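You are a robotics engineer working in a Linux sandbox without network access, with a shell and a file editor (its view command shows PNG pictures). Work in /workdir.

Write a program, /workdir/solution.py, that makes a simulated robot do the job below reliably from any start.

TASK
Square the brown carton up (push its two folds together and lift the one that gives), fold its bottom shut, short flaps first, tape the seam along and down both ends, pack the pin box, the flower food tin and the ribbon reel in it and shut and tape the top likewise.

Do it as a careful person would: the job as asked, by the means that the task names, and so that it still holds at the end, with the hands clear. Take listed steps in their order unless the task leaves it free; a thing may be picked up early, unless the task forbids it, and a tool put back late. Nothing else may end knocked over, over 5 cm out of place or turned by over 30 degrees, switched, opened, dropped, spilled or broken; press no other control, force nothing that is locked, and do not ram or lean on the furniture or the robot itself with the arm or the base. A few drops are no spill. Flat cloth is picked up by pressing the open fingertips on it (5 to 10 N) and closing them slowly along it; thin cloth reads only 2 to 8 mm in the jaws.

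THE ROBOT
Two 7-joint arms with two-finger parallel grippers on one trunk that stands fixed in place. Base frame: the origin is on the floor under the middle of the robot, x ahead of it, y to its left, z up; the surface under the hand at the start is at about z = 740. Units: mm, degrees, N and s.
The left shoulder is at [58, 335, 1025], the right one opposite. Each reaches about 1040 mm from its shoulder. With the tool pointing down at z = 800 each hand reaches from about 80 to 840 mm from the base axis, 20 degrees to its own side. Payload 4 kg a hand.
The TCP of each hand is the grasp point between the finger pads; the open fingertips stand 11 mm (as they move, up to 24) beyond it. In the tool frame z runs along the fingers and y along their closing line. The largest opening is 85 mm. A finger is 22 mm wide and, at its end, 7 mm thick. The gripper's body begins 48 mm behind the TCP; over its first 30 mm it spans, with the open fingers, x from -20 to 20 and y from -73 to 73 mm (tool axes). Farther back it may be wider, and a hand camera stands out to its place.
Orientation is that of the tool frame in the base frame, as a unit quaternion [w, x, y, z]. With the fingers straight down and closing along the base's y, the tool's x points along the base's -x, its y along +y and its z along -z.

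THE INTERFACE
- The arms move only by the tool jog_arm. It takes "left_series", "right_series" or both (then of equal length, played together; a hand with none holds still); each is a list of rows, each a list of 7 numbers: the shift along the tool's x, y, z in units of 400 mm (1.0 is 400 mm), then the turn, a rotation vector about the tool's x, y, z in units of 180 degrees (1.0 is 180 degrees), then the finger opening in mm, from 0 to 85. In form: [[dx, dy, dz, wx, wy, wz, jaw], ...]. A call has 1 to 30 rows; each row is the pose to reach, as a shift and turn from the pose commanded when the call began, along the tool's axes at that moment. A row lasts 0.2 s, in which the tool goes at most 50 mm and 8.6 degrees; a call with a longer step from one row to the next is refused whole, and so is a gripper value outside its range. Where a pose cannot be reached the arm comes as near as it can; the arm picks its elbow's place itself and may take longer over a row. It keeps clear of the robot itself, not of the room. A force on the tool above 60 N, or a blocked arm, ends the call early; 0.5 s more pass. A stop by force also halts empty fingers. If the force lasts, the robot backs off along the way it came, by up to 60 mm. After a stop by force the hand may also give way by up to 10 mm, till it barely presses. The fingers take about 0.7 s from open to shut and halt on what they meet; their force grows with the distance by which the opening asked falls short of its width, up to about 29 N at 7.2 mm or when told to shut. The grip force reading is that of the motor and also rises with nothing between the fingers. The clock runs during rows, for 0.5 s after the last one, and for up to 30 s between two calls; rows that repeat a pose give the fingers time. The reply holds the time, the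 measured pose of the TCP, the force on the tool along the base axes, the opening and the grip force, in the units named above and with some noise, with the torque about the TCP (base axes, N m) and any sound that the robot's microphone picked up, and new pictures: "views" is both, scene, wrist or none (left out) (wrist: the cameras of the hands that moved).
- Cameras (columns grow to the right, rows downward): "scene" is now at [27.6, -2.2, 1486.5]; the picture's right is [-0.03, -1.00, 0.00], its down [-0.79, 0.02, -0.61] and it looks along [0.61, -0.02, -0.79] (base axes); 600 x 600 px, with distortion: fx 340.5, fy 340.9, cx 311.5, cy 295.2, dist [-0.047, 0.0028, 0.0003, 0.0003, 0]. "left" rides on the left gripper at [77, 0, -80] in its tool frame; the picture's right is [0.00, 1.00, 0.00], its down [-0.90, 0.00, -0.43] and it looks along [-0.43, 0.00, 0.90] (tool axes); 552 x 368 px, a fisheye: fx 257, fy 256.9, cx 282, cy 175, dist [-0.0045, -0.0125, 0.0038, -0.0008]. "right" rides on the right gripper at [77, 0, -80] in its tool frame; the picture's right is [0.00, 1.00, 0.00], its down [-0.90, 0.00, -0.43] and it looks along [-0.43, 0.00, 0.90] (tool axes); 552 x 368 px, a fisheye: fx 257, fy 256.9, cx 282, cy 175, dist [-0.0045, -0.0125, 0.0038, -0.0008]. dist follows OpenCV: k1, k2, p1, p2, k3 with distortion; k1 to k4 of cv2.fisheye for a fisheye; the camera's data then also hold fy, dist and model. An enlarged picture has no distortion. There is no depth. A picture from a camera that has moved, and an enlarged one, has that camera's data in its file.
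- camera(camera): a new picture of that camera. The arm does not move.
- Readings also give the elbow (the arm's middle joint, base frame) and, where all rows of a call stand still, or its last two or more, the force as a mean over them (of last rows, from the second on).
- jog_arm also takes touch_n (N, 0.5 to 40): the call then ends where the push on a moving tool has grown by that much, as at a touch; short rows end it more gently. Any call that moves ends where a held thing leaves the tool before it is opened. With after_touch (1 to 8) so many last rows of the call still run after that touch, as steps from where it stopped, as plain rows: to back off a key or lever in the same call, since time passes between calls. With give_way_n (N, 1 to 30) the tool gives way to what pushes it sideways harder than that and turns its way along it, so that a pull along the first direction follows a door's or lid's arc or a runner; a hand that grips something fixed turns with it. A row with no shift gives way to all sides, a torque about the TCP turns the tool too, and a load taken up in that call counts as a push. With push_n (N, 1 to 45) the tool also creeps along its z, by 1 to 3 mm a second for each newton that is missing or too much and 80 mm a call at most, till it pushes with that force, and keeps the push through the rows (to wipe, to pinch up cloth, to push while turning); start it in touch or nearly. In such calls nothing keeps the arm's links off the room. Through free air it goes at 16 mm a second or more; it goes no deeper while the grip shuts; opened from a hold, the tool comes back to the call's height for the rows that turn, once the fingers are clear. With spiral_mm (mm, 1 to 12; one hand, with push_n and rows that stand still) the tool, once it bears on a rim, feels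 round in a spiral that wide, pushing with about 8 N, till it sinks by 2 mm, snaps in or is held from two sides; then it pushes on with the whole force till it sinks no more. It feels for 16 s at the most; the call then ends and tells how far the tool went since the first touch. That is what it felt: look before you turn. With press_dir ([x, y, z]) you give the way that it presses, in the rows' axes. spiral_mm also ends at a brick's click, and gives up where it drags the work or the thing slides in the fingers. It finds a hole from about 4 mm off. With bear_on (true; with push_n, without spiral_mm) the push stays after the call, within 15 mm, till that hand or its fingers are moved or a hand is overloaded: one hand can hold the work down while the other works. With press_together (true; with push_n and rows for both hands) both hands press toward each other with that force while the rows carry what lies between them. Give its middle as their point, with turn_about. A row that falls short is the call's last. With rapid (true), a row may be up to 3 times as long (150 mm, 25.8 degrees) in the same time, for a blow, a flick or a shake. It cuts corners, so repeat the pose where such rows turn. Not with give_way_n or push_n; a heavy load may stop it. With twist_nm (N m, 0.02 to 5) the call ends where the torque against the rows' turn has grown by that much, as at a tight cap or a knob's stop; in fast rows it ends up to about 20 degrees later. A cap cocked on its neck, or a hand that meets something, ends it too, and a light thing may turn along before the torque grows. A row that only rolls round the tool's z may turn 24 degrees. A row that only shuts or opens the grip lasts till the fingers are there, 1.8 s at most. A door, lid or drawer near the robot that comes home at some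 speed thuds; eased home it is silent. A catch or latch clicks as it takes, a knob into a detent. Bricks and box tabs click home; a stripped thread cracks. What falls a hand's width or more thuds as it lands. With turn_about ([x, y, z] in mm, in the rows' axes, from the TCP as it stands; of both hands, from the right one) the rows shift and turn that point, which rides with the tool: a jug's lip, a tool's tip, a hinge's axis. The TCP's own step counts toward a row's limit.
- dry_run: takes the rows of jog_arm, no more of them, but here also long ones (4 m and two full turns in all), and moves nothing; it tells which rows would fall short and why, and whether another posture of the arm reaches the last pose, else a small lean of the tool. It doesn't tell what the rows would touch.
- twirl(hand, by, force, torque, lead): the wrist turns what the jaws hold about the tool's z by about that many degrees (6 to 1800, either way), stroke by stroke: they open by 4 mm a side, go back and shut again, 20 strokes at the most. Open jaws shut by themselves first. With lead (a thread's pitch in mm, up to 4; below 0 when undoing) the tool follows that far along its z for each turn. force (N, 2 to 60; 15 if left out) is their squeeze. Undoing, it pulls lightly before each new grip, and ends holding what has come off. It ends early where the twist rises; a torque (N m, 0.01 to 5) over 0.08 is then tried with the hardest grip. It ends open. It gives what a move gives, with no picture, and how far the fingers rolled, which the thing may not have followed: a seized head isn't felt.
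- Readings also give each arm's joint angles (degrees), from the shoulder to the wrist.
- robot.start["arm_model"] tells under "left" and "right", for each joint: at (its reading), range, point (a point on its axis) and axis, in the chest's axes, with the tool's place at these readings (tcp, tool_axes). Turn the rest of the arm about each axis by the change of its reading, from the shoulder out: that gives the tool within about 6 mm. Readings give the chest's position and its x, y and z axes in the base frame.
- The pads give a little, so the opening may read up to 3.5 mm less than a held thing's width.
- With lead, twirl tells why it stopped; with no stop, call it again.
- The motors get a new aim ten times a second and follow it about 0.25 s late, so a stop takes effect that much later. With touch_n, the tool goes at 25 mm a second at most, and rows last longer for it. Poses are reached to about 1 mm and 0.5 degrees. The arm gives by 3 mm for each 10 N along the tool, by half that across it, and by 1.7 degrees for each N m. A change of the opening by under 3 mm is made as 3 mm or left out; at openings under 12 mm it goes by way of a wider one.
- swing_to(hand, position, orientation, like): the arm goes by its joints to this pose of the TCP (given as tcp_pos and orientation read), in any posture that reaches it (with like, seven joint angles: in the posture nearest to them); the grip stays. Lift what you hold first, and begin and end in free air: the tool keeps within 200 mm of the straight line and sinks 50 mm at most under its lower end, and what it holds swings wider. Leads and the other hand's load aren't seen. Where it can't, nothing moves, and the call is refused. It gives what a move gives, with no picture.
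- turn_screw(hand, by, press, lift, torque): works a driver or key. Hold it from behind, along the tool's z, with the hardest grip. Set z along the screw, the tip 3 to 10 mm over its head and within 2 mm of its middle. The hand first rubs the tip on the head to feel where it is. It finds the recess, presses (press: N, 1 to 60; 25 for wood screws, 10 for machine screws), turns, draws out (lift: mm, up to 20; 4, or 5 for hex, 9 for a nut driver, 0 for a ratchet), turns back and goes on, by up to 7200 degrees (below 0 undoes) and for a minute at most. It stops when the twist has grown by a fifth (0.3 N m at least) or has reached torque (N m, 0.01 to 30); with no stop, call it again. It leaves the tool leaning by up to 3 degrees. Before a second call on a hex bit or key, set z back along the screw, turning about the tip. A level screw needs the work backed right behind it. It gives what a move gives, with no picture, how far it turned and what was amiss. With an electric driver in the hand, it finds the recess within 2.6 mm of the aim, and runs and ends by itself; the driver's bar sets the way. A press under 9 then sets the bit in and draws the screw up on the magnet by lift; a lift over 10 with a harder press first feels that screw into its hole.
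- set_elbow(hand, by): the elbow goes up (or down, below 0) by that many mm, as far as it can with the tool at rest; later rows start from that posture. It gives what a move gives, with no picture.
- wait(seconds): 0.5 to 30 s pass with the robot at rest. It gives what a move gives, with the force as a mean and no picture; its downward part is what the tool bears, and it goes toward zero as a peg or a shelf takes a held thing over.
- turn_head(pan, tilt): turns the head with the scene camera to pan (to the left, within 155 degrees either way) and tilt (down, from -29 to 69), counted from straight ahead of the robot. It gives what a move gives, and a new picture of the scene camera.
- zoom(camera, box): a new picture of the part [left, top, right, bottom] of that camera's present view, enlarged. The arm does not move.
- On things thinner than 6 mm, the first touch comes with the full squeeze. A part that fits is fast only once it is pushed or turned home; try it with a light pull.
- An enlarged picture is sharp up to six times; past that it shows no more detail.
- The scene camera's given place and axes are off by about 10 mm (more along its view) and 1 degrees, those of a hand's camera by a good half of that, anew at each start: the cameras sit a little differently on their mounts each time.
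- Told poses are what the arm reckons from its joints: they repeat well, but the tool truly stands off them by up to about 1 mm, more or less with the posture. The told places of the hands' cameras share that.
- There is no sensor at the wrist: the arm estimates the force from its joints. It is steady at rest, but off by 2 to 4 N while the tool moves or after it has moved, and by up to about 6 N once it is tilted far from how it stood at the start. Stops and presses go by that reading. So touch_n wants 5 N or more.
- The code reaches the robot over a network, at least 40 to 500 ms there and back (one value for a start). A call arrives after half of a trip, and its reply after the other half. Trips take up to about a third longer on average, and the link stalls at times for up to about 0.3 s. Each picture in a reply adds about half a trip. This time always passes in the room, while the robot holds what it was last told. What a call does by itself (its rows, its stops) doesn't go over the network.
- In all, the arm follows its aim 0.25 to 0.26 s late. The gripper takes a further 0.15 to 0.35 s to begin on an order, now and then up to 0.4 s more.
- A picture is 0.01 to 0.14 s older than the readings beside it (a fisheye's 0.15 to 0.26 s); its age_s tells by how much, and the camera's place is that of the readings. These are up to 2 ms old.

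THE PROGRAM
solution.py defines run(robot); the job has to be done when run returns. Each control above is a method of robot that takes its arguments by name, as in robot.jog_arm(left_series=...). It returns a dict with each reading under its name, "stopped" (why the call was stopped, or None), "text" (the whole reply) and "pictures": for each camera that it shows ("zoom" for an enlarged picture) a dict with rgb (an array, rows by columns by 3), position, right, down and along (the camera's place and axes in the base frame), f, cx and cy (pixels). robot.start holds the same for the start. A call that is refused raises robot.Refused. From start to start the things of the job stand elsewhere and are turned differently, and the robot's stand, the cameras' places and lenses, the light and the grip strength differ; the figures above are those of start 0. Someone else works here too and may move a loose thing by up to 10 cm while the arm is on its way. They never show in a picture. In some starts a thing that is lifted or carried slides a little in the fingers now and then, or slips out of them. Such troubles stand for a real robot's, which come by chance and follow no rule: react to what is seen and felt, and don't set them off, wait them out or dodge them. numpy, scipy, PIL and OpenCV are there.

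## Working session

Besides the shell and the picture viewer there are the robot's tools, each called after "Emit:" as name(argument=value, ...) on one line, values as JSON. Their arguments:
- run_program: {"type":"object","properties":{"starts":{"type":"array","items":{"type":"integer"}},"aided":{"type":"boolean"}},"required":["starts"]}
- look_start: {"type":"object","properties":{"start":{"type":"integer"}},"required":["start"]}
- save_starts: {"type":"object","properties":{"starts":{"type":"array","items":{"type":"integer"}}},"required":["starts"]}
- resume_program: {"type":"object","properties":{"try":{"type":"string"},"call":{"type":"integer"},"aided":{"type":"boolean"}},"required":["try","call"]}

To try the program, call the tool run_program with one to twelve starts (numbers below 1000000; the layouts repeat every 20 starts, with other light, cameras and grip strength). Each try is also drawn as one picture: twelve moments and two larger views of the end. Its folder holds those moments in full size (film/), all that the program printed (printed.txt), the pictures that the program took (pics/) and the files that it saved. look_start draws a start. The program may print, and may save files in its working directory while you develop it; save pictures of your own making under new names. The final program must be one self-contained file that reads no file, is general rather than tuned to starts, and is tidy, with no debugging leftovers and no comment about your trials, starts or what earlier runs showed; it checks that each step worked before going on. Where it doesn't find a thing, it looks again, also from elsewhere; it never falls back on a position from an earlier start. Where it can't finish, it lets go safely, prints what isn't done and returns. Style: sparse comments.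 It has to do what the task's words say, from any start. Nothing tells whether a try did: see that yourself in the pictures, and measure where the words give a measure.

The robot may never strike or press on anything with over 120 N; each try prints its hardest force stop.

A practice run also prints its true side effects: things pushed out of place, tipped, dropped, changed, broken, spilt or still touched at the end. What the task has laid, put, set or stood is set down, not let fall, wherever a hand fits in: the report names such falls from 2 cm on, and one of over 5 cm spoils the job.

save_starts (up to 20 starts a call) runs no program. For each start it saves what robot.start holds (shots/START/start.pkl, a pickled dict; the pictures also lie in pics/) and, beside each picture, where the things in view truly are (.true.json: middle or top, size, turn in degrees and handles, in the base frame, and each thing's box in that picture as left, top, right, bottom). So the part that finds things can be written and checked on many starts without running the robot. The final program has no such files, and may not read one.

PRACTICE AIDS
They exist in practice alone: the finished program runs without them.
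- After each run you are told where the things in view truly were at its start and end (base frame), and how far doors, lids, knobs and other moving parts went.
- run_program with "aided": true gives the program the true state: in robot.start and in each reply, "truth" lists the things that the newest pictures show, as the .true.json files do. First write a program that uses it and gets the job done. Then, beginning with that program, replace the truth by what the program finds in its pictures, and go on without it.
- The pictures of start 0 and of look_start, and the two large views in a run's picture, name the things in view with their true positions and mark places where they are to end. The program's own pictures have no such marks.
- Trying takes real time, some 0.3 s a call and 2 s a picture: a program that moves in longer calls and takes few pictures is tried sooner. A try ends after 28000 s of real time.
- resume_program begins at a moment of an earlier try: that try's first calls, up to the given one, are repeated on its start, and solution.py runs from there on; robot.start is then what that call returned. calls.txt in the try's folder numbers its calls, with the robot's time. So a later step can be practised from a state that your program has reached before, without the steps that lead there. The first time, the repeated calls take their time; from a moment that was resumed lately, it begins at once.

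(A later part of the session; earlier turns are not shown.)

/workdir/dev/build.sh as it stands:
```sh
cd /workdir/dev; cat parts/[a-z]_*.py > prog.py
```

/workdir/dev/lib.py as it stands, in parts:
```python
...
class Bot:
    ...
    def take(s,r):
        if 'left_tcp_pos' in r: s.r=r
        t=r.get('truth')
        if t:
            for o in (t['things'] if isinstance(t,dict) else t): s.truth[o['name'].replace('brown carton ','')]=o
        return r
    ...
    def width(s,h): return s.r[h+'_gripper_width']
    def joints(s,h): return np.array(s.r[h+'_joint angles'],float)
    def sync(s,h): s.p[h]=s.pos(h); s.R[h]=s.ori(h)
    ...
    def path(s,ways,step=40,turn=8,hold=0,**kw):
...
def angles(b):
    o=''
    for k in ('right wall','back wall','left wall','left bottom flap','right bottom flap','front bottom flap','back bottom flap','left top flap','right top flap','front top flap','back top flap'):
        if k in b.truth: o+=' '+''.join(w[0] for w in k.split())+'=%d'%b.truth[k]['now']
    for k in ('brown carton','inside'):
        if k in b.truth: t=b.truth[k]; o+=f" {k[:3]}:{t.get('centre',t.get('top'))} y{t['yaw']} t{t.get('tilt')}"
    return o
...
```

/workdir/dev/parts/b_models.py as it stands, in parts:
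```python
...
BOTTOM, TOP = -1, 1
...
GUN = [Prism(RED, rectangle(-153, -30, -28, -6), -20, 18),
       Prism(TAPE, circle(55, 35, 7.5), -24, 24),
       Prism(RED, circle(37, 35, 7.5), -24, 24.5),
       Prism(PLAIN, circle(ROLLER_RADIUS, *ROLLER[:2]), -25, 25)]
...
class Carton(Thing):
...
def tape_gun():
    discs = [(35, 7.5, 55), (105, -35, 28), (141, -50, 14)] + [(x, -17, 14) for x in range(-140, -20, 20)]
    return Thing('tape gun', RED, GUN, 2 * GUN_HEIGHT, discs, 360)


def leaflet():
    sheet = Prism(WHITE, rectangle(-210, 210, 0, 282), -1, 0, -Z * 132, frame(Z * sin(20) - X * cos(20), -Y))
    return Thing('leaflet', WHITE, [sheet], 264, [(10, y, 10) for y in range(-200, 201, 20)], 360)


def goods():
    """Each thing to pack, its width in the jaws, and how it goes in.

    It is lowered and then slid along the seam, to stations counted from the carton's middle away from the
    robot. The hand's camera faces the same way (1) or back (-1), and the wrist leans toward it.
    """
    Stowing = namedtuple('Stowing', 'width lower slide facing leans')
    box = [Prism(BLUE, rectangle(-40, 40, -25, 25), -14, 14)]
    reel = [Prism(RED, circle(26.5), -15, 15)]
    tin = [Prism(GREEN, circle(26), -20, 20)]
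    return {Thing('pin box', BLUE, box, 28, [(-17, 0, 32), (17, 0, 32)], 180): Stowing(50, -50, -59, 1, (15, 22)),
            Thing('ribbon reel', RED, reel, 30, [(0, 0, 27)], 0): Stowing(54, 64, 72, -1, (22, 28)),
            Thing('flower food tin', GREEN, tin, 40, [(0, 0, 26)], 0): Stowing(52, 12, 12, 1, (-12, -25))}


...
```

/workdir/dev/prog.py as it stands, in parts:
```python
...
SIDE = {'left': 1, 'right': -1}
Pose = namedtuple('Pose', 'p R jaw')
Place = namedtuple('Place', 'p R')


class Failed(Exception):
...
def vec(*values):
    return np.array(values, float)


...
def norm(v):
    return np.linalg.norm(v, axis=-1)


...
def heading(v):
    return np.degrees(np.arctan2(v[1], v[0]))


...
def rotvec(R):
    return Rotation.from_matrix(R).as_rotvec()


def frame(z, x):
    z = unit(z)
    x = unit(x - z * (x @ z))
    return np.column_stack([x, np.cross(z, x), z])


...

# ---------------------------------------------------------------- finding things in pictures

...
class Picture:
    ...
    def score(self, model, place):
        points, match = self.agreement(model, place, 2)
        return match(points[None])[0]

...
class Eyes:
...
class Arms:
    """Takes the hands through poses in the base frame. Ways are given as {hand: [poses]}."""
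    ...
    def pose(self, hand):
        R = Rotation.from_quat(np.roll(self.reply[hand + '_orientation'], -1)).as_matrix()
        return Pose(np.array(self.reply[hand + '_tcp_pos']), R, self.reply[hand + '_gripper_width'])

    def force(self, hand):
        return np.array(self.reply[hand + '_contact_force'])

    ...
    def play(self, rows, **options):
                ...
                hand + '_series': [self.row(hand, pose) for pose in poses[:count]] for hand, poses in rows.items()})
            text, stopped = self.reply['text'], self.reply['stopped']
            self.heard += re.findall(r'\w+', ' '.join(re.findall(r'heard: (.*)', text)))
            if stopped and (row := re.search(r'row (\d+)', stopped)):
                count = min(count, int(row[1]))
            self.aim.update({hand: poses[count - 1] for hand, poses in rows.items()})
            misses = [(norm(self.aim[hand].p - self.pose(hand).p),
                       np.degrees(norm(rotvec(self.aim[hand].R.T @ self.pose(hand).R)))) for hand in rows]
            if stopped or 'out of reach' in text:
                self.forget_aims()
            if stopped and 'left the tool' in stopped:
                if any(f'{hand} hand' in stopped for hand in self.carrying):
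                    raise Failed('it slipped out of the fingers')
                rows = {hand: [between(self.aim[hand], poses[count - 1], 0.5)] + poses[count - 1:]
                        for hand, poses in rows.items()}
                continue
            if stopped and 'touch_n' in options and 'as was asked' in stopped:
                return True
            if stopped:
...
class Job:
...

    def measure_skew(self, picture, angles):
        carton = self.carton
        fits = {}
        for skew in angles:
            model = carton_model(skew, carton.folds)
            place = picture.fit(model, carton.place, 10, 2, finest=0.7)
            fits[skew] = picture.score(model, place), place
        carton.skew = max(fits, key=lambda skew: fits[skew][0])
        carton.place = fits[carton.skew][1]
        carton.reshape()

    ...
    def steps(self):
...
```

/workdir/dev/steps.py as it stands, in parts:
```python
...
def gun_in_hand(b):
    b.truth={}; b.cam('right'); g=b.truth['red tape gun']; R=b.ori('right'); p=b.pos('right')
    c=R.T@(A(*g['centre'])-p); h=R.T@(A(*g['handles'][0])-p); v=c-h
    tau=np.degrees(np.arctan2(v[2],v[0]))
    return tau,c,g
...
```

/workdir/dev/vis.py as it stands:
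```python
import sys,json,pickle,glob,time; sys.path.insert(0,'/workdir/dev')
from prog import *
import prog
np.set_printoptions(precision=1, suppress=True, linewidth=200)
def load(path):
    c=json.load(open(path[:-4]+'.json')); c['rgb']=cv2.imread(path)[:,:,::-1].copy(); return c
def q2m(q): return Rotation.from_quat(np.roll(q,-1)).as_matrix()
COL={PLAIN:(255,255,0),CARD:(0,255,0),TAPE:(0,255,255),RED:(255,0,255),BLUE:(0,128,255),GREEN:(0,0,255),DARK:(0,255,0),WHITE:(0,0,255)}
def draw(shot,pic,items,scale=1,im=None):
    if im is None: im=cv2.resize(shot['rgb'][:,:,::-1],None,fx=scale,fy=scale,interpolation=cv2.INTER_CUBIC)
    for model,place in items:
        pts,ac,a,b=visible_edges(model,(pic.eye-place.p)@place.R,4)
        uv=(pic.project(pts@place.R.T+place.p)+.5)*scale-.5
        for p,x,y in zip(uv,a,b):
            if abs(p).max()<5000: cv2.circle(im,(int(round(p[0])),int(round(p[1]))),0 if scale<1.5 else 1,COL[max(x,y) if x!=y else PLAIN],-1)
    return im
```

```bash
        """Turn the standing carton on the table by a pinch on a long flap."""
        arms, carton = self.arms, self.carton
        flap = toward(carton.place.R[:, 2], rot(Z, -by / 2) @ vec(-1, -1, 0))
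        yaw = min((wrap(heading(flap) + k, -180) for k in (90, -90)), key=lambda yaw: abs(yaw + by / 2 + 200))

        def pinch(share, lift=0, jaw=0):
            p, R = carton.place
            middle = p + (at_height(self.spot, p[2]) - p) * share
            out = rot(Z, by * share) @ toward(R[:, 2], flap)
            point = middle + out * (HALF_D + BOARD / 2) + Z * (HINGE['long'] + FLAP - 8 + lift)
            return Pose(point, down(wrap(heading(out) + 90, yaw + by * share) if abs(wrap(
                heading(out) + 90 - yaw - by * share)) < 90 else heading(out) - 90), jaw)

        self.stand_by(right=yaw)
        arms.move({'right': [shifted(arms.aim['right'], Z * max(0, pinch(0, 70).p[2] - arms.aim['right'].p[2]))]})
        self.approach(carton, lambda: {'right': pinch(0, 70, 40)})
        if arms.move({'right': [pinch(0, 40, 40), pinch(0, 0, 40)]}, step=10, touch_n=10):
            raise Failed('the fingers met the flap')
        if not 1.5 < arms.grip('right', 0) < 9:
            raise Failed('the flap is not between the fingers')
        arms.move({'right': [pinch(share) for share in np.linspace(0, 1, 15)[1:]]}, step=20)
        arms.grip('right', 40)
        arms.move({'right': [pinch(1, 70, 40)]})
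        arms.shift({'right': -Y * 150})
        carton.place = Place(at_height(self.spot, carton.place.p[2]), rot(Z, by) @ carton.place.R)

    def face(self, yaw):
        """Turn the carton till its seam runs at this yaw."""
        for _ in range(3):
            by = (yaw - heading(self.carton.place.R[:, 0]) + 90) % 180 - 90
            if abs(by) < 9 and norm((self.carton.place.p - self.spot)[:2]) < 25:
                return
            if abs(by) > 60 and (by > 0) != (abs(cos(yaw)) > 0.7):
                by -= 180 * np.sign(by)
            self.swivel(by)
            self.stand_by()
            self.locate(self.carton)
        raise Failed('the carton does not turn')

    # ---- flaps

    def on_flap(self, kind, outward, fold, off, radius, R):
        """Shut fingertips on the outside of a flap of the upper end."""
        hinge = self.carton.place.p + Z * HINGE[kind] + outward * (HALF_U if kind == 'short' else HALF_D)
        normal = outward * cos(fold) + Z * sin(fold)
        return touching(R, 0, hinge + (Z * cos(fold) - outward * sin(fold)) * radius + normal * (BOARD + off), normal)

    def fold_short(self, end):
        """The short flaps spring back too, so they are pushed deep into the carton."""
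        arms, carton = self.arms, self.carton

        def hands(fold, off=0, lift=0):
            poses = {}
            for hand, side in SIDE.items():
                outward = toward(carton.place.R[:, 0], Y * side)
                R = leaning(-outward, np.interp(fold, (100, 150), (15, 10)), outward)
                poses[hand] = shifted(self.on_flap('short', outward, fold, off, 48, R), Z * lift)
            return poses

        self.face(-90)
        for deepest in (158, 165):
            self.stand_by(left=270, right=-270)
            self.approach(carton, lambda: hands(0, 45, 50))
            arms.together([hands(0, 20)])
            arms.together([hands(fold) for fold in np.linspace(0, deepest, 21)], step=10, hold=3)
            arms.together([hands(fold) for fold in range(deepest - 10, 60, -10)], step=12)
            arms.together([hands(60, 0, 90)])
            self.stand_by()
            carton.folds[end][1::2] = 85, 85
            carton.reshape()
            folds = self.measure_folds(self.locate(carton), end, (1, 3))
            if min(folds) >= 80:
                return
        if min(folds) < 75:
            raise Failed('the short flaps do not stay down')

    def fold_long(self, end):
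        arms, carton = self.arms, self.carton

        def hands(fold, off=0, lift=0):
            poses = {}
            for hand, side in SIDE.items():
                outward = toward(carton.place.R[:, 2], Y * side)
                pose = self.on_flap('long', outward, fold, off, np.interp(fold, (0, 90), (56, 46)),
                                    leaning(-outward, 42, Z))
                poses[hand] = shifted(pose, Z * lift)
            return poses

        self.face(SEAM_YAW)
        self.stand_by(left=100, right=-80)
        self.approach(carton, lambda: hands(0, 70, 30))
        arms.together([hands(0, 15)])
        arms.together([hands(fold) for fold in range(0, 101, 5)], step=6, hold=2)
        arms.together([hands(fold) for fold in range(90, 30, -10)], step=10)
        arms.together([hands(30, 50, 20)])
        self.stand_by()
        carton.folds[end][::2] = 47, 47
        carton.reshape()
        if min(self.measure_folds(self.locate(carton), end, (0, 2))) < 33:
            raise Failed('the long flaps are not folded')

    # ---- taping

    def take_gun(self):
        arms, gun = self.arms, self.gun

        def grasp(lift):
            return Pose(gun.place.p + gun.place.R @ GUN_GRIP + Z * lift, frame(-Z, gun.place.R[:, 0]), 50)

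        self.stand_by(right=-180)
        self.approach(gun, lambda: {'right': grasp(130)})
        arms.move({'right': [grasp(65)]})
        if arms.move({'right': [grasp(0)]}, step=5, touch_n=10):
            raise Failed('the fingers met the tape gun')
        self.put_back['right'] = grasp(2)
        if not 18 < arms.grip('right', 0) < 27:
            raise Failed('the tape gun is not in the fingers')
        arms.carrying.add('right')
        arms.shift({'right': Z * 270}, step=30)

    def set_down(self, hand):
        """Put what the hand took back where it lay."""
        arms, goal = self.arms, self.put_back[hand]
        if hand in arms.carrying:
            arms.fly({hand: shifted(goal, Z * 240)._replace(jaw=0)})
            arms.move({hand: [shifted(goal, Z * 130)._replace(jaw=0)]})
            arms.carrying.discard(hand)
            arms.move({hand: [goal._replace(jaw=0)]}, step=10, hold=1)
        arms.grip(hand, goal.jaw)
        del self.put_back[hand]
        arms.shift({hand: Z * 150})

    @staticmethod
    def gun_attitude(seam, pitch):
        """Hanging nose down in the seam's plane; pitch swings the nose along the seam."""
        return frame(np.cross(Z, seam), seam * sin(pitch) - Z * cos(pitch))

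    def right_gun(self):
        """The gun droops in the jaws. Swing it against a left fingertip till it hangs square to the hand."""
        arms = self.arms
        seam, middle = direction(SEAM_YAW), vec(430, -150, 1200)
        right = np.cross(Z, seam)

        def swung(degrees):
            return rot(Y, -degrees) @ np.diag([1., -1, -1])

        def hand(degrees):
            return Pose(middle, self.gun_attitude(seam, 0) @ swung(degrees).T, 0)

        R = leaning(right, 80, Z)
        stop = Pose(middle - Z * 95 - seam * 12 - right * (GUN_HEIGHT + 2) - R[:, 2] * tip_length(0), R, 0)
        arms.fly({'right': Pose(vec(450, -350, 1130), down(heading(right) - 180), 0),
                  'left': shifted(stop, -right * 150)})
        arms.move({'right': [hand(45)], 'left': [shifted(stop, -right * 60)]})
        arms.move({'left': [stop]})
        arms.move({'right': [hand(-17)]}, turn=4, hold=2)
        arms.move({'left': [shifted(stop, -right * 160)]})
        self.gun_in_hand = Place(-swung(-16) @ GUN_GRIP, swung(-16))

    def measure_gun(self):
        """Measure how the gun sits in the jaws. Returns by how much it is swung, in degrees."""
        tool, held = self.arms.pose('right'), self.gun_in_hand
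        guess = Place(tool.p + tool.R @ held.p, tool.R @ held.R)
        picture = self.eyes.look(guess.p, 190)
        place = picture.fit(GUN, guess, 24, 20, tool.R[:, [2, 0, 1]])
        if picture.score(GUN, place) < FOUND:
            raise Failed('the tape gun does not sit in the jaws as it should')
        self.gun_in_hand = Place((place.p - tool.p) @ tool.R, tool.R.T @ place.R)
        return np.degrees(np.arctan2(self.gun_in_hand.R[2, 0], self.gun_in_hand.R[0, 0]))

    def on_lid(self, along, height):
        return self.carton.place.p + self.carton.seam() * along + Z * (HINGE['long'] + BOARD / 2 + height)

    def roller_at(self, along, height, pitch):
        held = self.gun_in_hand
        R = self.gun_attitude(self.carton.seam(), pitch) @ held.R.T
        return Pose(self.on_lid(along, height) - R @ (held.p + held.R @ ROLLER), R, 0)

    def run_roller(self, *stations, step=4):
        self.arms.move({'right': [self.roller_at(*station) for station in stations]}, step=step, turn=3, hold=2)

    def hold_lid(self, along, R):
        """Press both long flaps down with the left hand, a finger on either side of the seam."""
        def hand(height):
            return touching(R, 56, self.on_lid(along, height), Z)

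        self.arms.fly({'left': shifted(hand(90), Y * 150)})
        self.arms.move({'left': [hand(90), hand(55)]})
        self.arms.move({'left': [hand(-8)]}, step=6, hold=1)

    def leave_lid(self):
        pose = self.arms.aim['left']
        self.arms.move({'left': [shifted(pose, Z * 45), shifted(pose, Z * 70 + Y * 190)]}, step=25)

    def tape_far_end(self, right):
        """Feel for the far wall by the torque on the hand and roll up it. Returns the roller's station."""
        arms, wall = self.arms, -HALF_U - BOARD - ROLLER_RADIUS
        for torque in (0.8, 1.05):
            self.run_roller((wall - 12, -58, 5), step=10)
            free, along = arms.moment('right') @ right, wall + 2
            for _ in range(5):
                self.run_roller((along, -58, 5))
                missing = torque - (arms.moment('right') @ right - free)
                if missing < 0.1:
                    break
                along += min(4, missing / 0.1)
            arms.heard.clear()
            self.run_roller((along, -30, 5), (along, -14, 2))
            if 'rip' in arms.heard:
                return along
            self.run_roller((wall - 12, -14, 5))
        raise Failed('the tape does not take on the far end')

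    def lay_tape(self):
        arms, seam = self.arms, self.carton.seam()
        right, end = np.cross(Z, seam), HALF_U + BOARD
        self.run_roller((-end - 35, -58, 5), step=30)
        free = arms.force('right')
        self.hold_lid(25, leaning(-seam, 15, seam))
        lag = self.tape_far_end(right) + 108

        height = ROLLER_RADIUS - 1.5
        self.run_roller((lag - 110, -3, -8), (lag - 107, 6, -12), (lag / 2 - 101, 11, -15), step=3)
        for along, pitch in ((-88, -18), (-72, -20), (-52, -20), (-15, -24), (22, -30), (58, -38), (90, -46)):
            self.run_roller((along, height, pitch), step=6)
            height += np.clip(((arms.force('right') - free) @ Z - 6) / 3.5, -2, 4)
            if along == -52:
                self.leave_lid()
                self.measure_drift()
        self.hold_lid(-30, leaning(right, 25, -right))

        radii = np.linspace(height, ROLLER_RADIUS - 3, 4)
        self.run_roller(*[(end + radius * sin(bend), radius * cos(bend), pitch)
                          for radius, bend, pitch in zip(radii, (0, 30, 60, 90), (-50, -58, -67, -75))], step=3)
        along = end + radii[-1]
        for height in (-10, -22, -40, -60):
            self.run_roller((along, height, -75))
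            along += np.clip(((arms.force('right') - free) @ seam - 4.5) / 1.8, -2.5, 3)

        arms.heard.clear()
        self.run_roller((end + 27, -60, -70), (end + 57, -10, -58), (end + 72, 40, -50), step=9)
        if 'snap' not in arms.heard:
            self.run_roller((end + 80, 120, -45), step=12)
        self.leave_lid()

    def measure_drift(self):
        pass

    def is_taped(self, end):
        carton = self.carton
        carton.folds[end] = [90] * 4
        carton.reshape()
        picture = self.locate(carton)
        right, near = np.cross(Z, carton.seam()), HALF_U + BOARD
        strips = [[self.on_lid(along, 0) + right * side for along in range(start, start + 60, 5)]
                  for start in (-95, -30, 35) for side in (-8, 8)]
        strips.append([self.on_lid(near, -depth) for depth in range(8, 38, 3)])
        if min(picture.share(TAPE, strip) for strip in strips) > 0.5:
            return True
        self.measure_folds(picture, end, (0, 2))
        return False

    def tape(self, end):
        arms = self.arms
        self.take_gun()
        for _ in range(3):
            self.right_gun()
            self.locate(self.carton)
            arms.fly({'right': self.roller_at(-145, 95, 5)})
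            if -26 < self.measure_gun() < -4:
                break
        else:
            raise Failed('the tape gun does not hang straight')
        self.lay_tape()
        arms.shift({'right': Z * 60 - Y * 170})
        self.set_down('right')
        self.stand_by(left=90)
        if not self.is_taped(end):
            raise Failed('the tape does not cover the seam')

    # ---- packing

    def pick(self, thing):
        """Take a thing with the left hand. Returns the hand's lean."""
        arms, stowing = self.arms, self.goods[thing]

        def grasp():
            others = [other for other in (self.carton, self.leaflet, *self.loose()) if other is not thing]
            return best_grasp(thing, stowing, np.vstack([other.posts() for other in others]))

        self.locate(thing)
        pose, lean = grasp()
        arms.fly({'left': pose._replace(p=at_height(pose.p, 990) * (0, 0.5, 1) + vec(500, 120, 0))})
        before = thing.place
        self.approach(thing, lambda: {'left': shifted(grasp()[0], Z * 100)})
        pose, lean = grasp() if norm(thing.place.p - before.p) > 0 else (pose, lean)
        arms.fly({'left': shifted(pose, Z * 55)})
        if arms.move({'left': [pose]}, step=5, touch_n=10):
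            raise Failed(f'the fingers met the {thing.name}')
        self.put_back['left'] = shifted(pose, Z * 1)
        if abs(arms.grip('left', 0) - stowing.width) > 6:
            raise Failed(f'the {thing.name} is not in the fingers')
        arms.carrying.add('left')
        arms.shift({'left': Z * 30}, step=10)
        return lean

    def pack(self, thing):
        arms, carton, stowing = self.arms, self.carton, self.goods[thing]
        if thing.packed:
            return
        self.face(180)
        self.park()
        lean = self.pick(thing)
        floor = TABLE + 2 * BOARD + 0.5

        def inside(station, lift, jaw=0):
            away = -carton.seam()
            point = at_height(carton.place.p, floor + GRASP_HEIGHT + lift) + away * station
            return holding(point, away * stowing.facing, lean, 0, jaw)

        above = inside(stowing.lower, 195)
        start = arms.aim['left']
        arms.move({'left': [start._replace(p=at_height(start.p + (above.p - start.p) * 0.1, above.p[2]))]}, step=30)
        self.locate(carton)
        arms.fly({'left': inside(stowing.lower, 195)})
        arms.move({'left': [inside(stowing.lower, 160)]}, step=15)
        met = arms.move({'left': [inside(stowing.lower, 12)]}, step=5, touch_n=12)
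        if met and arms.pose('left').p[2] > inside(0, 45).p[2]:
            arms.move({'left': [inside(stowing.lower, 195)]}, step=15)
            raise Failed(f'the {thing.name} does not go in')
        if not met:
            met = arms.move({'left': [inside(stowing.lower, 4), inside(stowing.slide, 3)]}, step=3, touch_n=8)
        if not met:
            arms.move({'left': [inside(stowing.slide, -1)]}, step=2, touch_n=6)
        arms.carrying.discard('left')
        del self.put_back['left']
        arms.grip('left', stowing.width + 7)
        arms.shift({'left': Z * 45}, step=8)
        arms.move({'left': [inside(stowing.lower, 200, stowing.width + 7)]}, step=15)
        thing.place = Place(at_height(inside(stowing.slide, 0).p, floor + thing.height / 2), frame(Z, carton.seam()))
        picture = self.eyes.look_from('left')
        self.stand_by()
        if picture.score(thing.model, picture.fit(thing.model, thing.place, 25, min(thing.symmetry, 10))) < 0:
            raise Failed(f'the {thing.name} is not in the carton')
        thing.packed = True

    # ---- the whole

    def let_go(self):
        """Put back whatever is held and take the hands away upward."""
        arms = self.arms
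        arms.forget_aims()
        for hand in list(arms.carrying):
            if arms.pose(hand).jaw < 10:
                arms.carrying.discard(hand)
        for hand in list(self.put_back):
            if hand not in arms.carrying:
                arms.grip(hand, self.put_back.pop(hand).jaw)
        arms.move({hand: [shifted(pose, -pose.R[:, 2] * 20), shifted(pose, Z * max(20, 1060 - pose.p[2]))]
                   for hand, pose in arms.aim.items()}, step=20)
        self.park() if not self.put_back else arms.shift({'left': Y * 100})
        for hand in list(self.put_back):
            self.set_down(hand)

    def steps(self):
        def shut(end, name):
            return [(f'fold the short {name} flaps', self.fold_short, end),
                    (f'fold the long {name} flaps', self.fold_long, end), (f'tape the {name}', self.tape, end)]

        return [('calibrate the camera', self.calibrate), ('find the things', self.survey),
                ('square the carton up', self.square), ('stand it bottom up', self.stand_on_top),
                *shut(BOTTOM, 'bottom'), ('turn it over', self.turn_over),
                *[(f'pack the {thing.name}', self.pack, thing) for thing in self.goods],
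                *shut(TOP, 'top'), ('take the hands away', self.park)]
E
cd ..; sh build.sh; python3 -c "import prog"; wc -l prog.py
```

```text
1392 prog.py
```

```bash
cd /workdir; wc -l dev/parts/*; df -h /workdir | tail -1; head -5 runs/035_start0/calls.txt; cat > dev/harness.py <<'E'
import sys,os,glob,pickle,time,traceback,re
sys.path.insert(0,'/workdir/dev')
from vis import *
import prog
class Proxy:
    def __init__(s,robot):
        s._r=robot; s.start=robot.start; s.Refused=robot.Refused; s.t=robot.start['time']; s.truth={}; s.n=0; s.shot=None; s.log=open('moves.txt','w'); s.last=robot.start
    def __getattr__(s,k):
        f=getattr(s._r,k)
        def call(**kw):
            r=f(**kw); s.t=r.get('time',s.t)
            if 'left_tcp_pos' in r: s.last=r
            if r.get('pictures'):
                t=r.get('truth') or []
                s.truth={o['name'].replace('brown carton ',''):o for o in (t['things'] if isinstance(t,dict) else t)}
            if k=='zoom':
                s.shot=r['pictures']['zoom']; s.n+=1
                d=dict(s.shot); d['rgb']=cv2.imencode('.png',d['rgb'])[1]
                pickle.dump(dict(shot=d,truth=s.truth,t=s.t,r={a:b for a,b in s.last.items() if a.startswith(('left_','right_'))},camera=kw['camera']),open('z%02d.pkl'%s.n,'wb'))
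            ex=' // '.join(l for l in r['text'].split('\n') if not l.startswith(('time','left_','right_','chest','head','truth','stops so far')))
            if k=='jog_arm':
                who=[f.name+':%d'%f.lineno for f in traceback.extract_stack() if f.filename.endswith('prog.py') and f.name not in ('play','move','together','shift')][-2:]
                o='[%.1f] %s'%(s.t,'>'.join(who))
                for h in SIDE:
                    if h+'_series' in kw: o+=' | %s%d %s F%s M%s w%.1f q%s'%(h[0],len(kw[h+'_series']),np.round(r[h+'_tcp_pos']).astype(int),np.array(r[h+'_contact_force']),np.round(np.array(r[h+'_moment'])*100).astype(int),r[h+'_gripper_width'],np.round(r[h+'_joint angles']).astype(int))
                s.log.write(re.sub(r'\s+',' ',o).replace('[ ','[')+(' !! '+ex if ex else '')+'\n'); s.log.flush()
                if 'out of reach' in ex or (r['stopped'] and 'left the tool' not in ex): print('   ![%.0f] %s %s'%(s.t,who[-1],ex[:330]),flush=True)
            return r
        return call
FL={BOTTOM:['front bottom flap','right bottom flap','back bottom flap','left bottom flap'],TOP:['front top flap','right top flap','back top flap','left top flap']}
def true_frame(t):
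    h=u=None
    for k in ('right wall','back wall','left wall'):
        if k in t: h=-vec(*t[k]['axis'])
    for k,sg in (('front bottom flap',-1),('front top flap',1),('back bottom flap',1),('back top flap',-1)):
        if k in t: u=sg*vec(*t[k]['axis']); break
    if h is None or u is None or 'brown carton' not in t: return None
    R=frame(np.cross(u,h),u)
    return Place(vec(*t['brown carton']['centre'])+R[:,2]*71.75,R)
def compare(job,thing,t):
    o='%s %s yaw %.1f'%(thing.name,thing.place.p,heading(thing.place.R[:,0] if abs(thing.place.R[2,0])<.7 else thing.place.R[:,2]))
    if thing is job.carton:
        o+=' skew %d'%thing.skew; f=true_frame(t)
        if f: o+=' ERR %s %s'%(thing.place.p-f.p,np.degrees(rotvec(thing.place.R@f.R.T)))
        if 'left wall' in t: o+=' true skew %d'%t['left wall']['now']
        if t: o+=' folds '+' '.join('/'.join(str(int(t[k]['now'])) if k in t else '?' for k in FL[e]) for e in FL)
    else:
        c=[v for k,v in t.items() if k.endswith(thing.name) and 'centre' in v]
        if c: o+=' ERR %s %.1f'%(thing.place.p-c[0]['centre'],(heading(thing.place.R[:,0])-c[0]['yaw']+90)%180-90 if thing.symmetry else 0)+(' tilt %d'%c[0]['tilt'] if c[0]['tilt']>2 else '')
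    return o
def instrument(job,px):
    def save(pic,items,tag): cv2.imwrite('v%02d_%s.jpg'%(px.n,tag.replace(' ','_')),draw(px.shot,pic,items))
    last={}
    look=job.eyes.look
    def look2(*a): last['p']=look(*a); return last['p']
    job.eyes.look=look2
    def wrapm(name,after):
        f=getattr(job,name)
        def g(*a):
            try: r=f(*a)
            except Failed:
                after(None,*a); raise
            after(r,*a); return r
        setattr(job,name,g)
    def loc(r,thing):
        p=last['p']; print('  [%.0f] z%02d %.2f %s'%(px.t,px.n,p.score(thing.model,thing.place),compare(job,thing,px.truth)),'' if r else 'FAILED',flush=True); save(p,[(thing.model,thing.place)],thing.name)
    wrapm('locate',loc)
    wrapm('measure_skew',lambda r,*a: loc(1,job.carton))
    wrapm('measure_folds',lambda r,*a: (print('   folds',r),loc(1,job.carton)))
    def gun(r):
        tool=job.arms.pose('right'); h=job.gun_in_hand; pl=Place(tool.p+tool.R@h.p,tool.R@h.R); o=''
        g=px.truth.get('red tape gun')
        if g:
            c=(vec(*g['centre'])-tool.p)@tool.R; v=(vec(*g['centre'])-g['handles'][0])@tool.R; o='true %s tau %.1f'%(c,np.degrees(np.arctan2(v[2],v[0])))
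        print('  [%.0f] z%02d %.2f gun in hand'%(px.t,px.n,last['p'].score(GUN,pl)),h.p,r,o,flush=True); save(last['p'],[(GUN,pl)],'held')
    wrapm('measure_gun',gun)
def state(job):
    d={k:v for k,v in job.__dict__.items() if k not in ('arms','eyes') and not callable(v)}
    for k in ('arms','eyes'): d[k]={a:b for a,b in getattr(job,k).__dict__.items() if a!='robot' and not callable(b)}
    return d
def begin(robot):
    px=Proxy(robot); first=0
    if robot.start['time']>1:
        best=None
        for f in glob.glob('/workdir/runs/*/step_*.pkl'):
            if abs(float(f.split('_')[-1][:-4])-robot.start['time'])<.06:
                d=pickle.load(open(f,'rb'))
                if all(norm(np.subtract(d['arms']['reply'][h+'_tcp_pos'],robot.start[h+'_tcp_pos']))<1 for h in SIDE) and (best is None or f>best[0]): best=f,d
        print('state',best[0]); first=int(best[0].split('_')[-2]); d=best[1]
        job=Job.__new__(Job); job.arms=Arms.__new__(Arms); job.eyes=Eyes.__new__(Eyes)
        for k in ('arms','eyes'): getattr(job,k).__dict__.update(d.pop(k)); getattr(job,k).robot=px
        job.__dict__.update(d)
        fresh=[Carton(),tape_gun(),leaflet(),*goods()]
        for a,b in zip([job.gun,job.leaflet,*job.goods],fresh[1:]): a.model=b.model
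        job.goods=dict(zip(job.goods,goods().values()))
    else: job=Job(px)
    instrument(job,px)
    return job,px,first
def go(robot,last=99,retry=False):
    job,px,first=begin(robot); t0=time.time()
    for i,(name,f,*a) in list(enumerate(job.steps()))[first:last+1]:
        pickle.dump(state(job),open('step_%02d_%.1f.pkl'%(i,px.t),'wb'))
        print('== %d %s  t=%.1f real=%d'%(i,name,px.t,time.time()-t0),flush=True)
        try:
            if retry:
                if not job.attempt(name,f,*a): return job,px
            else: f(*a)
        except Failed as e:
            print('FAILED',e); traceback.print_exc(limit=-4,file=sys.stdout); px.camera(camera='scene'); return job,px
        if i==0: print('  mount',job.eyes.mount)
        if i==1: print('  edge %.0f leaflet %s white %s'%(job.edge,job.leaflet.place.p,job.eyes.white))
    pickle.dump(state(job),open('step_%02d_%.1f.pkl'%(i+1,px.t),'wb'))
    print('== end t=%.1f real=%d'%(px.t,time.time()-t0))
    return job,px
E
python3 - <<'E'
s=open('/workdir/dev/parts/b_models.py').read()
s=s.replace("    Stowing = namedtuple('Stowing', 'width lower slide facing leans')\n","")
open('/workdir/dev/parts/b_models.py','w').write(s)
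s=open('/workdir/dev/parts/a_base.py').read()
s=s.replace("Place = namedtuple('Place', 'p R')\n","Place = namedtuple('Place', 'p R')\nStowing = namedtuple('Stowing', 'width lower slide facing leans')\n")
open('/workdir/dev/parts/a_base.py','w').write(s)
E
sh dev/build.sh
cat >> dev/vis.py <<'E'
def zl(run,n):
    d=pickle.load(open(glob.glob('/workdir/runs/%03d_*/z%02d.pkl'%(run,n))[0],'rb')); d['shot']['rgb']=cv2.imdecode(d['shot']['rgb'],1); return d
def st(run,i=None):
    fs=sorted(glob.glob('/workdir/runs/%03d_*/step_*.pkl'%run)); 
    if i is not None: fs=[f for f in fs if int(f.split('_')[-2])==i]
    return pickle.load(open(fs[-1],'rb'))
E
cat > solution.py <<'E'
import sys; sys.path.insert(0,'/workdir/dev')
from harness import *
def run(robot):
    go(robot,1)
E
```

```text
  106 dev/parts/a_base.py
  171 dev/parts/b_models.py
  209 dev/parts/c_vision.py
  112 dev/parts/d_arms.py
   83 dev/parts/e_plan.py
  711 dev/parts/f_job.py
 1392 total
/dev/vda        252G  1.7G   80G   3% /
1 6.6 s jog_arm
2 7.6 s jog_arm
3 7.6 s zoom
4 7.8 s zoom
5 10.4 s jog_arm
```

Emit:
run_program(starts=[0,13], aided=true)

```text
start 0: the program ran to its end; ended at 48 s after 14 calls; force stops 0; side effects: none; picture: runs/037_start0/film.png
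truly, at the start (base frame, mm): brown carton middle [439.0, -25.0, 742.0], turned -52.0 degrees; pin box middle [419.0, 228.0, 754.0], turned 4.0 degrees; brown carton inside top [404.0, -52.0, 813.0], turned -52.0 degrees; flower food tin middle [679.0, 79.0, 760.0], turned 15.0 degrees; ribbon reel middle [563.0, 179.0, 755.0], turned -91.0 degrees; brown carton back wall middle [525.0, -135.0, 751.0], turned to 178.0 degrees (shut 90.0, open 0.0); brown carton back bottom flap middle [457.0, -188.0, 751.0], turned to 0.0 degrees (shut 90.0, open 0.0); brown carton back top flap middle [593.0, -81.0, 751.0], turned to 0.0 degrees (shut 90.0, open 0.0); brown carton front bottom flap middle [371.0, -78.0, 742.0], turned to 0.0 degrees (shut 90.0, open 0.0); brown carton left bottom flap middle [355.0, -52.0, 748.0], turned to 0.0 degrees (shut 90.0, open 0.0); brown carton left wall middle [420.0, -1.0, 748.0], turned to 2.0 degrees (shut 90.0, open 0.0); brown carton left top flap middle [485.0, 50.0, 748.0], turned to 0.0 degrees (shut 90.0, open 0.0); red tape gun middle [548.0, -420.0, 769.0], turned 3.0 degrees; brown carton front top flap middle [507.0, 29.0, 742.0], turned to 0.0 degrees (shut 90.0, open 0.0); carton leaflet middle [883.0, -95.0, 873.0], turned -89.0 degrees
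truly, at the end (base frame, mm): brown carton middle [439.0, -25.0, 742.0], turned -52.0 degrees; pin box middle [419.0, 228.0, 754.0], turned 4.0 degrees; brown carton inside top [404.0, -52.0, 813.0], turned -52.0 degrees; flower food tin middle [679.0, 79.0, 760.0], turned 15.0 degrees; ribbon reel middle [563.0, 179.0, 755.0], turned -91.0 degrees; red tape gun middle [548.0, -420.0, 769.0], turned 3.0 degrees; orange napkin middle [424.0, -663.0, 760.0], its own corners [[451.0, -688.0, 745.0], [498.0, -729.0, 751.0], [360.0, -686.0, 753.0], [357.0, -595.0, 744.0]], 16% lying open; square dish middle [432.0, -660.0, 755.0], turned -90.0 degrees; brown carton right bottom flap middle [479.0, -209.0, 744.0], turned to -0.0 degrees (shut 90.0, open 0.0); brown carton back bottom flap middle [457.0, -188.0, 751.0], turned to 0.0 degrees (shut 90.0, open 0.0); red rose middle [624.0, -615.0, 754.0], turned -63.0 degrees; brown carton left top flap middle [485.0, 50.0, 748.0], turned to 0.0 degrees (shut 90.0, open 0.0); taped posy middle [519.0, 676.0, 795.0], turned 90.0 degrees; short dinner candle middle [587.0, 675.0, 810.0], turned 90.0 degrees
truly, parts that move: brown carton back wall turns from 90 (shut) to 0 (open) degrees: 178 at the start, 178 to 178 on the way, 178 at the end; brown carton back bottom flap turns from 90 (shut) to 0 (open) degrees: 0 at the start, 0 to 0 on the way, 0 at the end; brown carton back top flap turns from 90 (shut) to 0 (open) degrees: 0 at the start, 0 to 0 on the way, 0 at the end; brown carton front bottom flap turns from 90 (shut) to 0 (open) degrees: 0 at the start, 0 to 0 on the way, 0 at the end; brown carton left bottom flap turns from 90 (shut) to 0 (open) degrees: 0 at the start, 0 to 0 on the way, 0 at the end; brown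 carton left wall turns from 90 (shut) to 0 (open) degrees: 2 at the start, 2 to 2 on the way, 2 at the end; brown carton left top flap turns from 90 (shut) to 0 (open) degrees: 0 at the start, 0 to 0 on the way, 0 at the end; brown carton front top flap turns from 90 (shut) to 0 (open) degrees: 0 at the start, 0 to 0 on the way, 0 at the end
== 0 calibrate the camera  t=1.2 real=0
  mount [  1.    3.8 -23.   -0.2   0.9  -1.7]
== 1 find the things  t=9.3 real=16
  [18] z05 1.18 carton [437.1 -23.6 813.5] yaw -50.6 skew 2 folds ?/?/0/? ?/?/?/0 
  [18] z06 0.94 tape gun [ 550.3 -418.7  769. ] yaw 1.9 ERR [2.3 1.3 0. ] -1.1 
  [18] z07 1.56 pin box [419.2 228.2 754. ] yaw 4.1 ERR [0.2 0.2 0. ] 0.1 
  [18] z08 1.77 ribbon reel [564.2 179.1 755. ] yaw 0.0 ERR [1.2 0.1 0. ] 0.0 
  [18] z09 1.28 flower food tin [683.4  79.6 760. ] yaw 0.0 ERR [4.4 0.6 0. ] 0.0 
  edge 312 leaflet [792.6 -95.4 872. ] white [157.  157.4 152.8]
== end t=17.5 real=92

start 13: the program ran to its end; ended at 51 s after 14 calls; force stops 0; side effects: none; picture: runs/037_start13/film.png
truly, at the start (base frame, mm): brown carton middle [467.0, -98.0, 742.0], turned 6.0 degrees; pin box middle [368.0, 156.0, 754.0], turned -93.0 degrees; brown carton inside top [472.0, -142.0, 813.0], turned 6.0 degrees; flower food tin middle [541.0, 117.0, 760.0], turned 106.0 degrees; ribbon reel middle [456.0, 149.0, 755.0], turned -159.0 degrees; brown carton back top flap middle [597.0, 4.0, 751.0], turned to 0.0 degrees (shut 90.0, open 0.0); brown carton left bottom flap middle [446.0, -183.0, 748.0], turned to 0.0 degrees (shut 90.0, open 0.0); brown carton left wall middle [437.0, -101.0, 748.0], turned to 2.0 degrees (shut 90.0, open 0.0); brown carton front top flap middle [458.0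, -12.0, 742.0], turned to 0.0 degrees (shut 90.0, open 0.0); brown carton front bottom flap middle [477.0, -183.0, 742.0], turned to 0.0 degrees (shut 90.0, open 0.0); brown carton left top flap middle [428.0, -19.0, 748.0], turned to 0.0 degrees (shut 90.0, open 0.0); brown carton back bottom flap middle [616.0, -168.0, 751.0], turned to 0.0 degrees (shut 90.0, open 0.0); brown carton back wall middle [606.0, -82.0, 751.0], turned to 178.0 degrees (shut 90.0, open 0.0); red tape gun middle [536.0, -392.0, 769.0], turned -5.0 degrees; carton leaflet middle [811.0, -71.0, 873.0], turned -83.0 degrees
truly, at the end (base frame, mm): brown carton middle [467.0, -98.0, 742.0], turned 6.0 degrees; pin box middle [368.0, 156.0, 754.0], turned -93.0 degrees; brown carton inside top [472.0, -142.0, 813.0], turned 6.0 degrees; flower food tin middle [541.0, 117.0, 760.0], turned 106.0 degrees; ribbon reel middle [456.0, 149.0, 755.0], turned -159.0 degrees; red tape gun middle [536.0, -392.0, 769.0], turned -5.0 degrees; orange napkin middle [424.0, -663.0, 760.0], its own corners [[451.0, -688.0, 745.0], [498.0, -729.0, 751.0], [360.0, -686.0, 753.0], [357.0, -595.0, 744.0]], 16% lying open; square dish middle [432.0, -660.0, 755.0], turned -90.0 degrees; brown carton left bottom flap middle [446.0, -183.0, 748.0], turned to 0.0 degrees (shut 90.0, open 0.0); red rose middle [624.0, -615.0, 754.0], turned -63.0 degrees; brown carton front bottom flap middle [477.0, -183.0, 742.0], turned to 0.0 degrees (shut 90.0, open 0.0); taped posy middle [519.0, 676.0, 795.0], turned 90.0 degrees; short dinner candle middle [587.0, 675.0, 810.0], turned 90.0 degrees
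truly, parts that move: brown carton back top flap turns from 90 (shut) to 0 (open) degrees: 0 at the start, 0 to 0 on the way, 0 at the end; brown carton left bottom flap turns from 90 (shut) to 0 (open) degrees: 0 at the start, 0 to 0 on the way, 0 at the end; brown carton left wall turns from 90 (shut) to 0 (open) degrees: 2 at the start, 2 to 2 on the way, 2 at the end; brown carton front top flap turns from 90 (shut) to 0 (open) degrees: 0 at the start, 0 to 0 on the way, 0 at the end; brown carton front bottom flap turns from 90 (shut) to 0 (open) degrees: 0 at the start, 0 to 0 on the way, 0 at the end; brown carton left top flap turns from 90 (shut) to 0 (open) degrees: 0 at the start, 0 to 0 on the way, 0 at the end; brown carton back bottom flap turns from 90 (shut) to 0 (open) degrees: 0 at the start, 0 to 0 on the way, 0 at the end; brown carton back wall turns from 90 (shut) to 0 (open) degrees: 178 at the start, 178 to 178 on the way, 178 at the end
== 0 calibrate the camera  t=1.3 real=0
  mount [ 0.7  0.7 20.4  0.5  0.7  0.6]
== 1 find the things  t=10.4 real=16
  [19] z05 1.47 carton [467.5 -98.  813.5] yaw 6.3 skew 2 folds 0/?/?/0 ?/?/?/? 
  [19] z06 1.02 tape gun [ 538.6 -391.9  769. ] yaw -5.5 ERR [2.6 0.1 0. ] -0.5 
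  [19] z07 1.73 pin box [367.9 156.  754. ] yaw 86.5 ERR [-0.1 -0.   0. ] -0.5 
  [19] z08 1.82 ribbon reel [456.  148.3 755. ] yaw 0.0 ERR [-0.  -0.7  0. ] 0.0 
  [19] z09 1.34 flower food tin [543.5 117.5 760. ] yaw 0.0 ERR [2.5 0.5 0. ] 0.0 
  edge 312 leaflet [720.9 -82.6 872. ] white [129.5 126.6 124.8]
== end t=18.8 real=94
```

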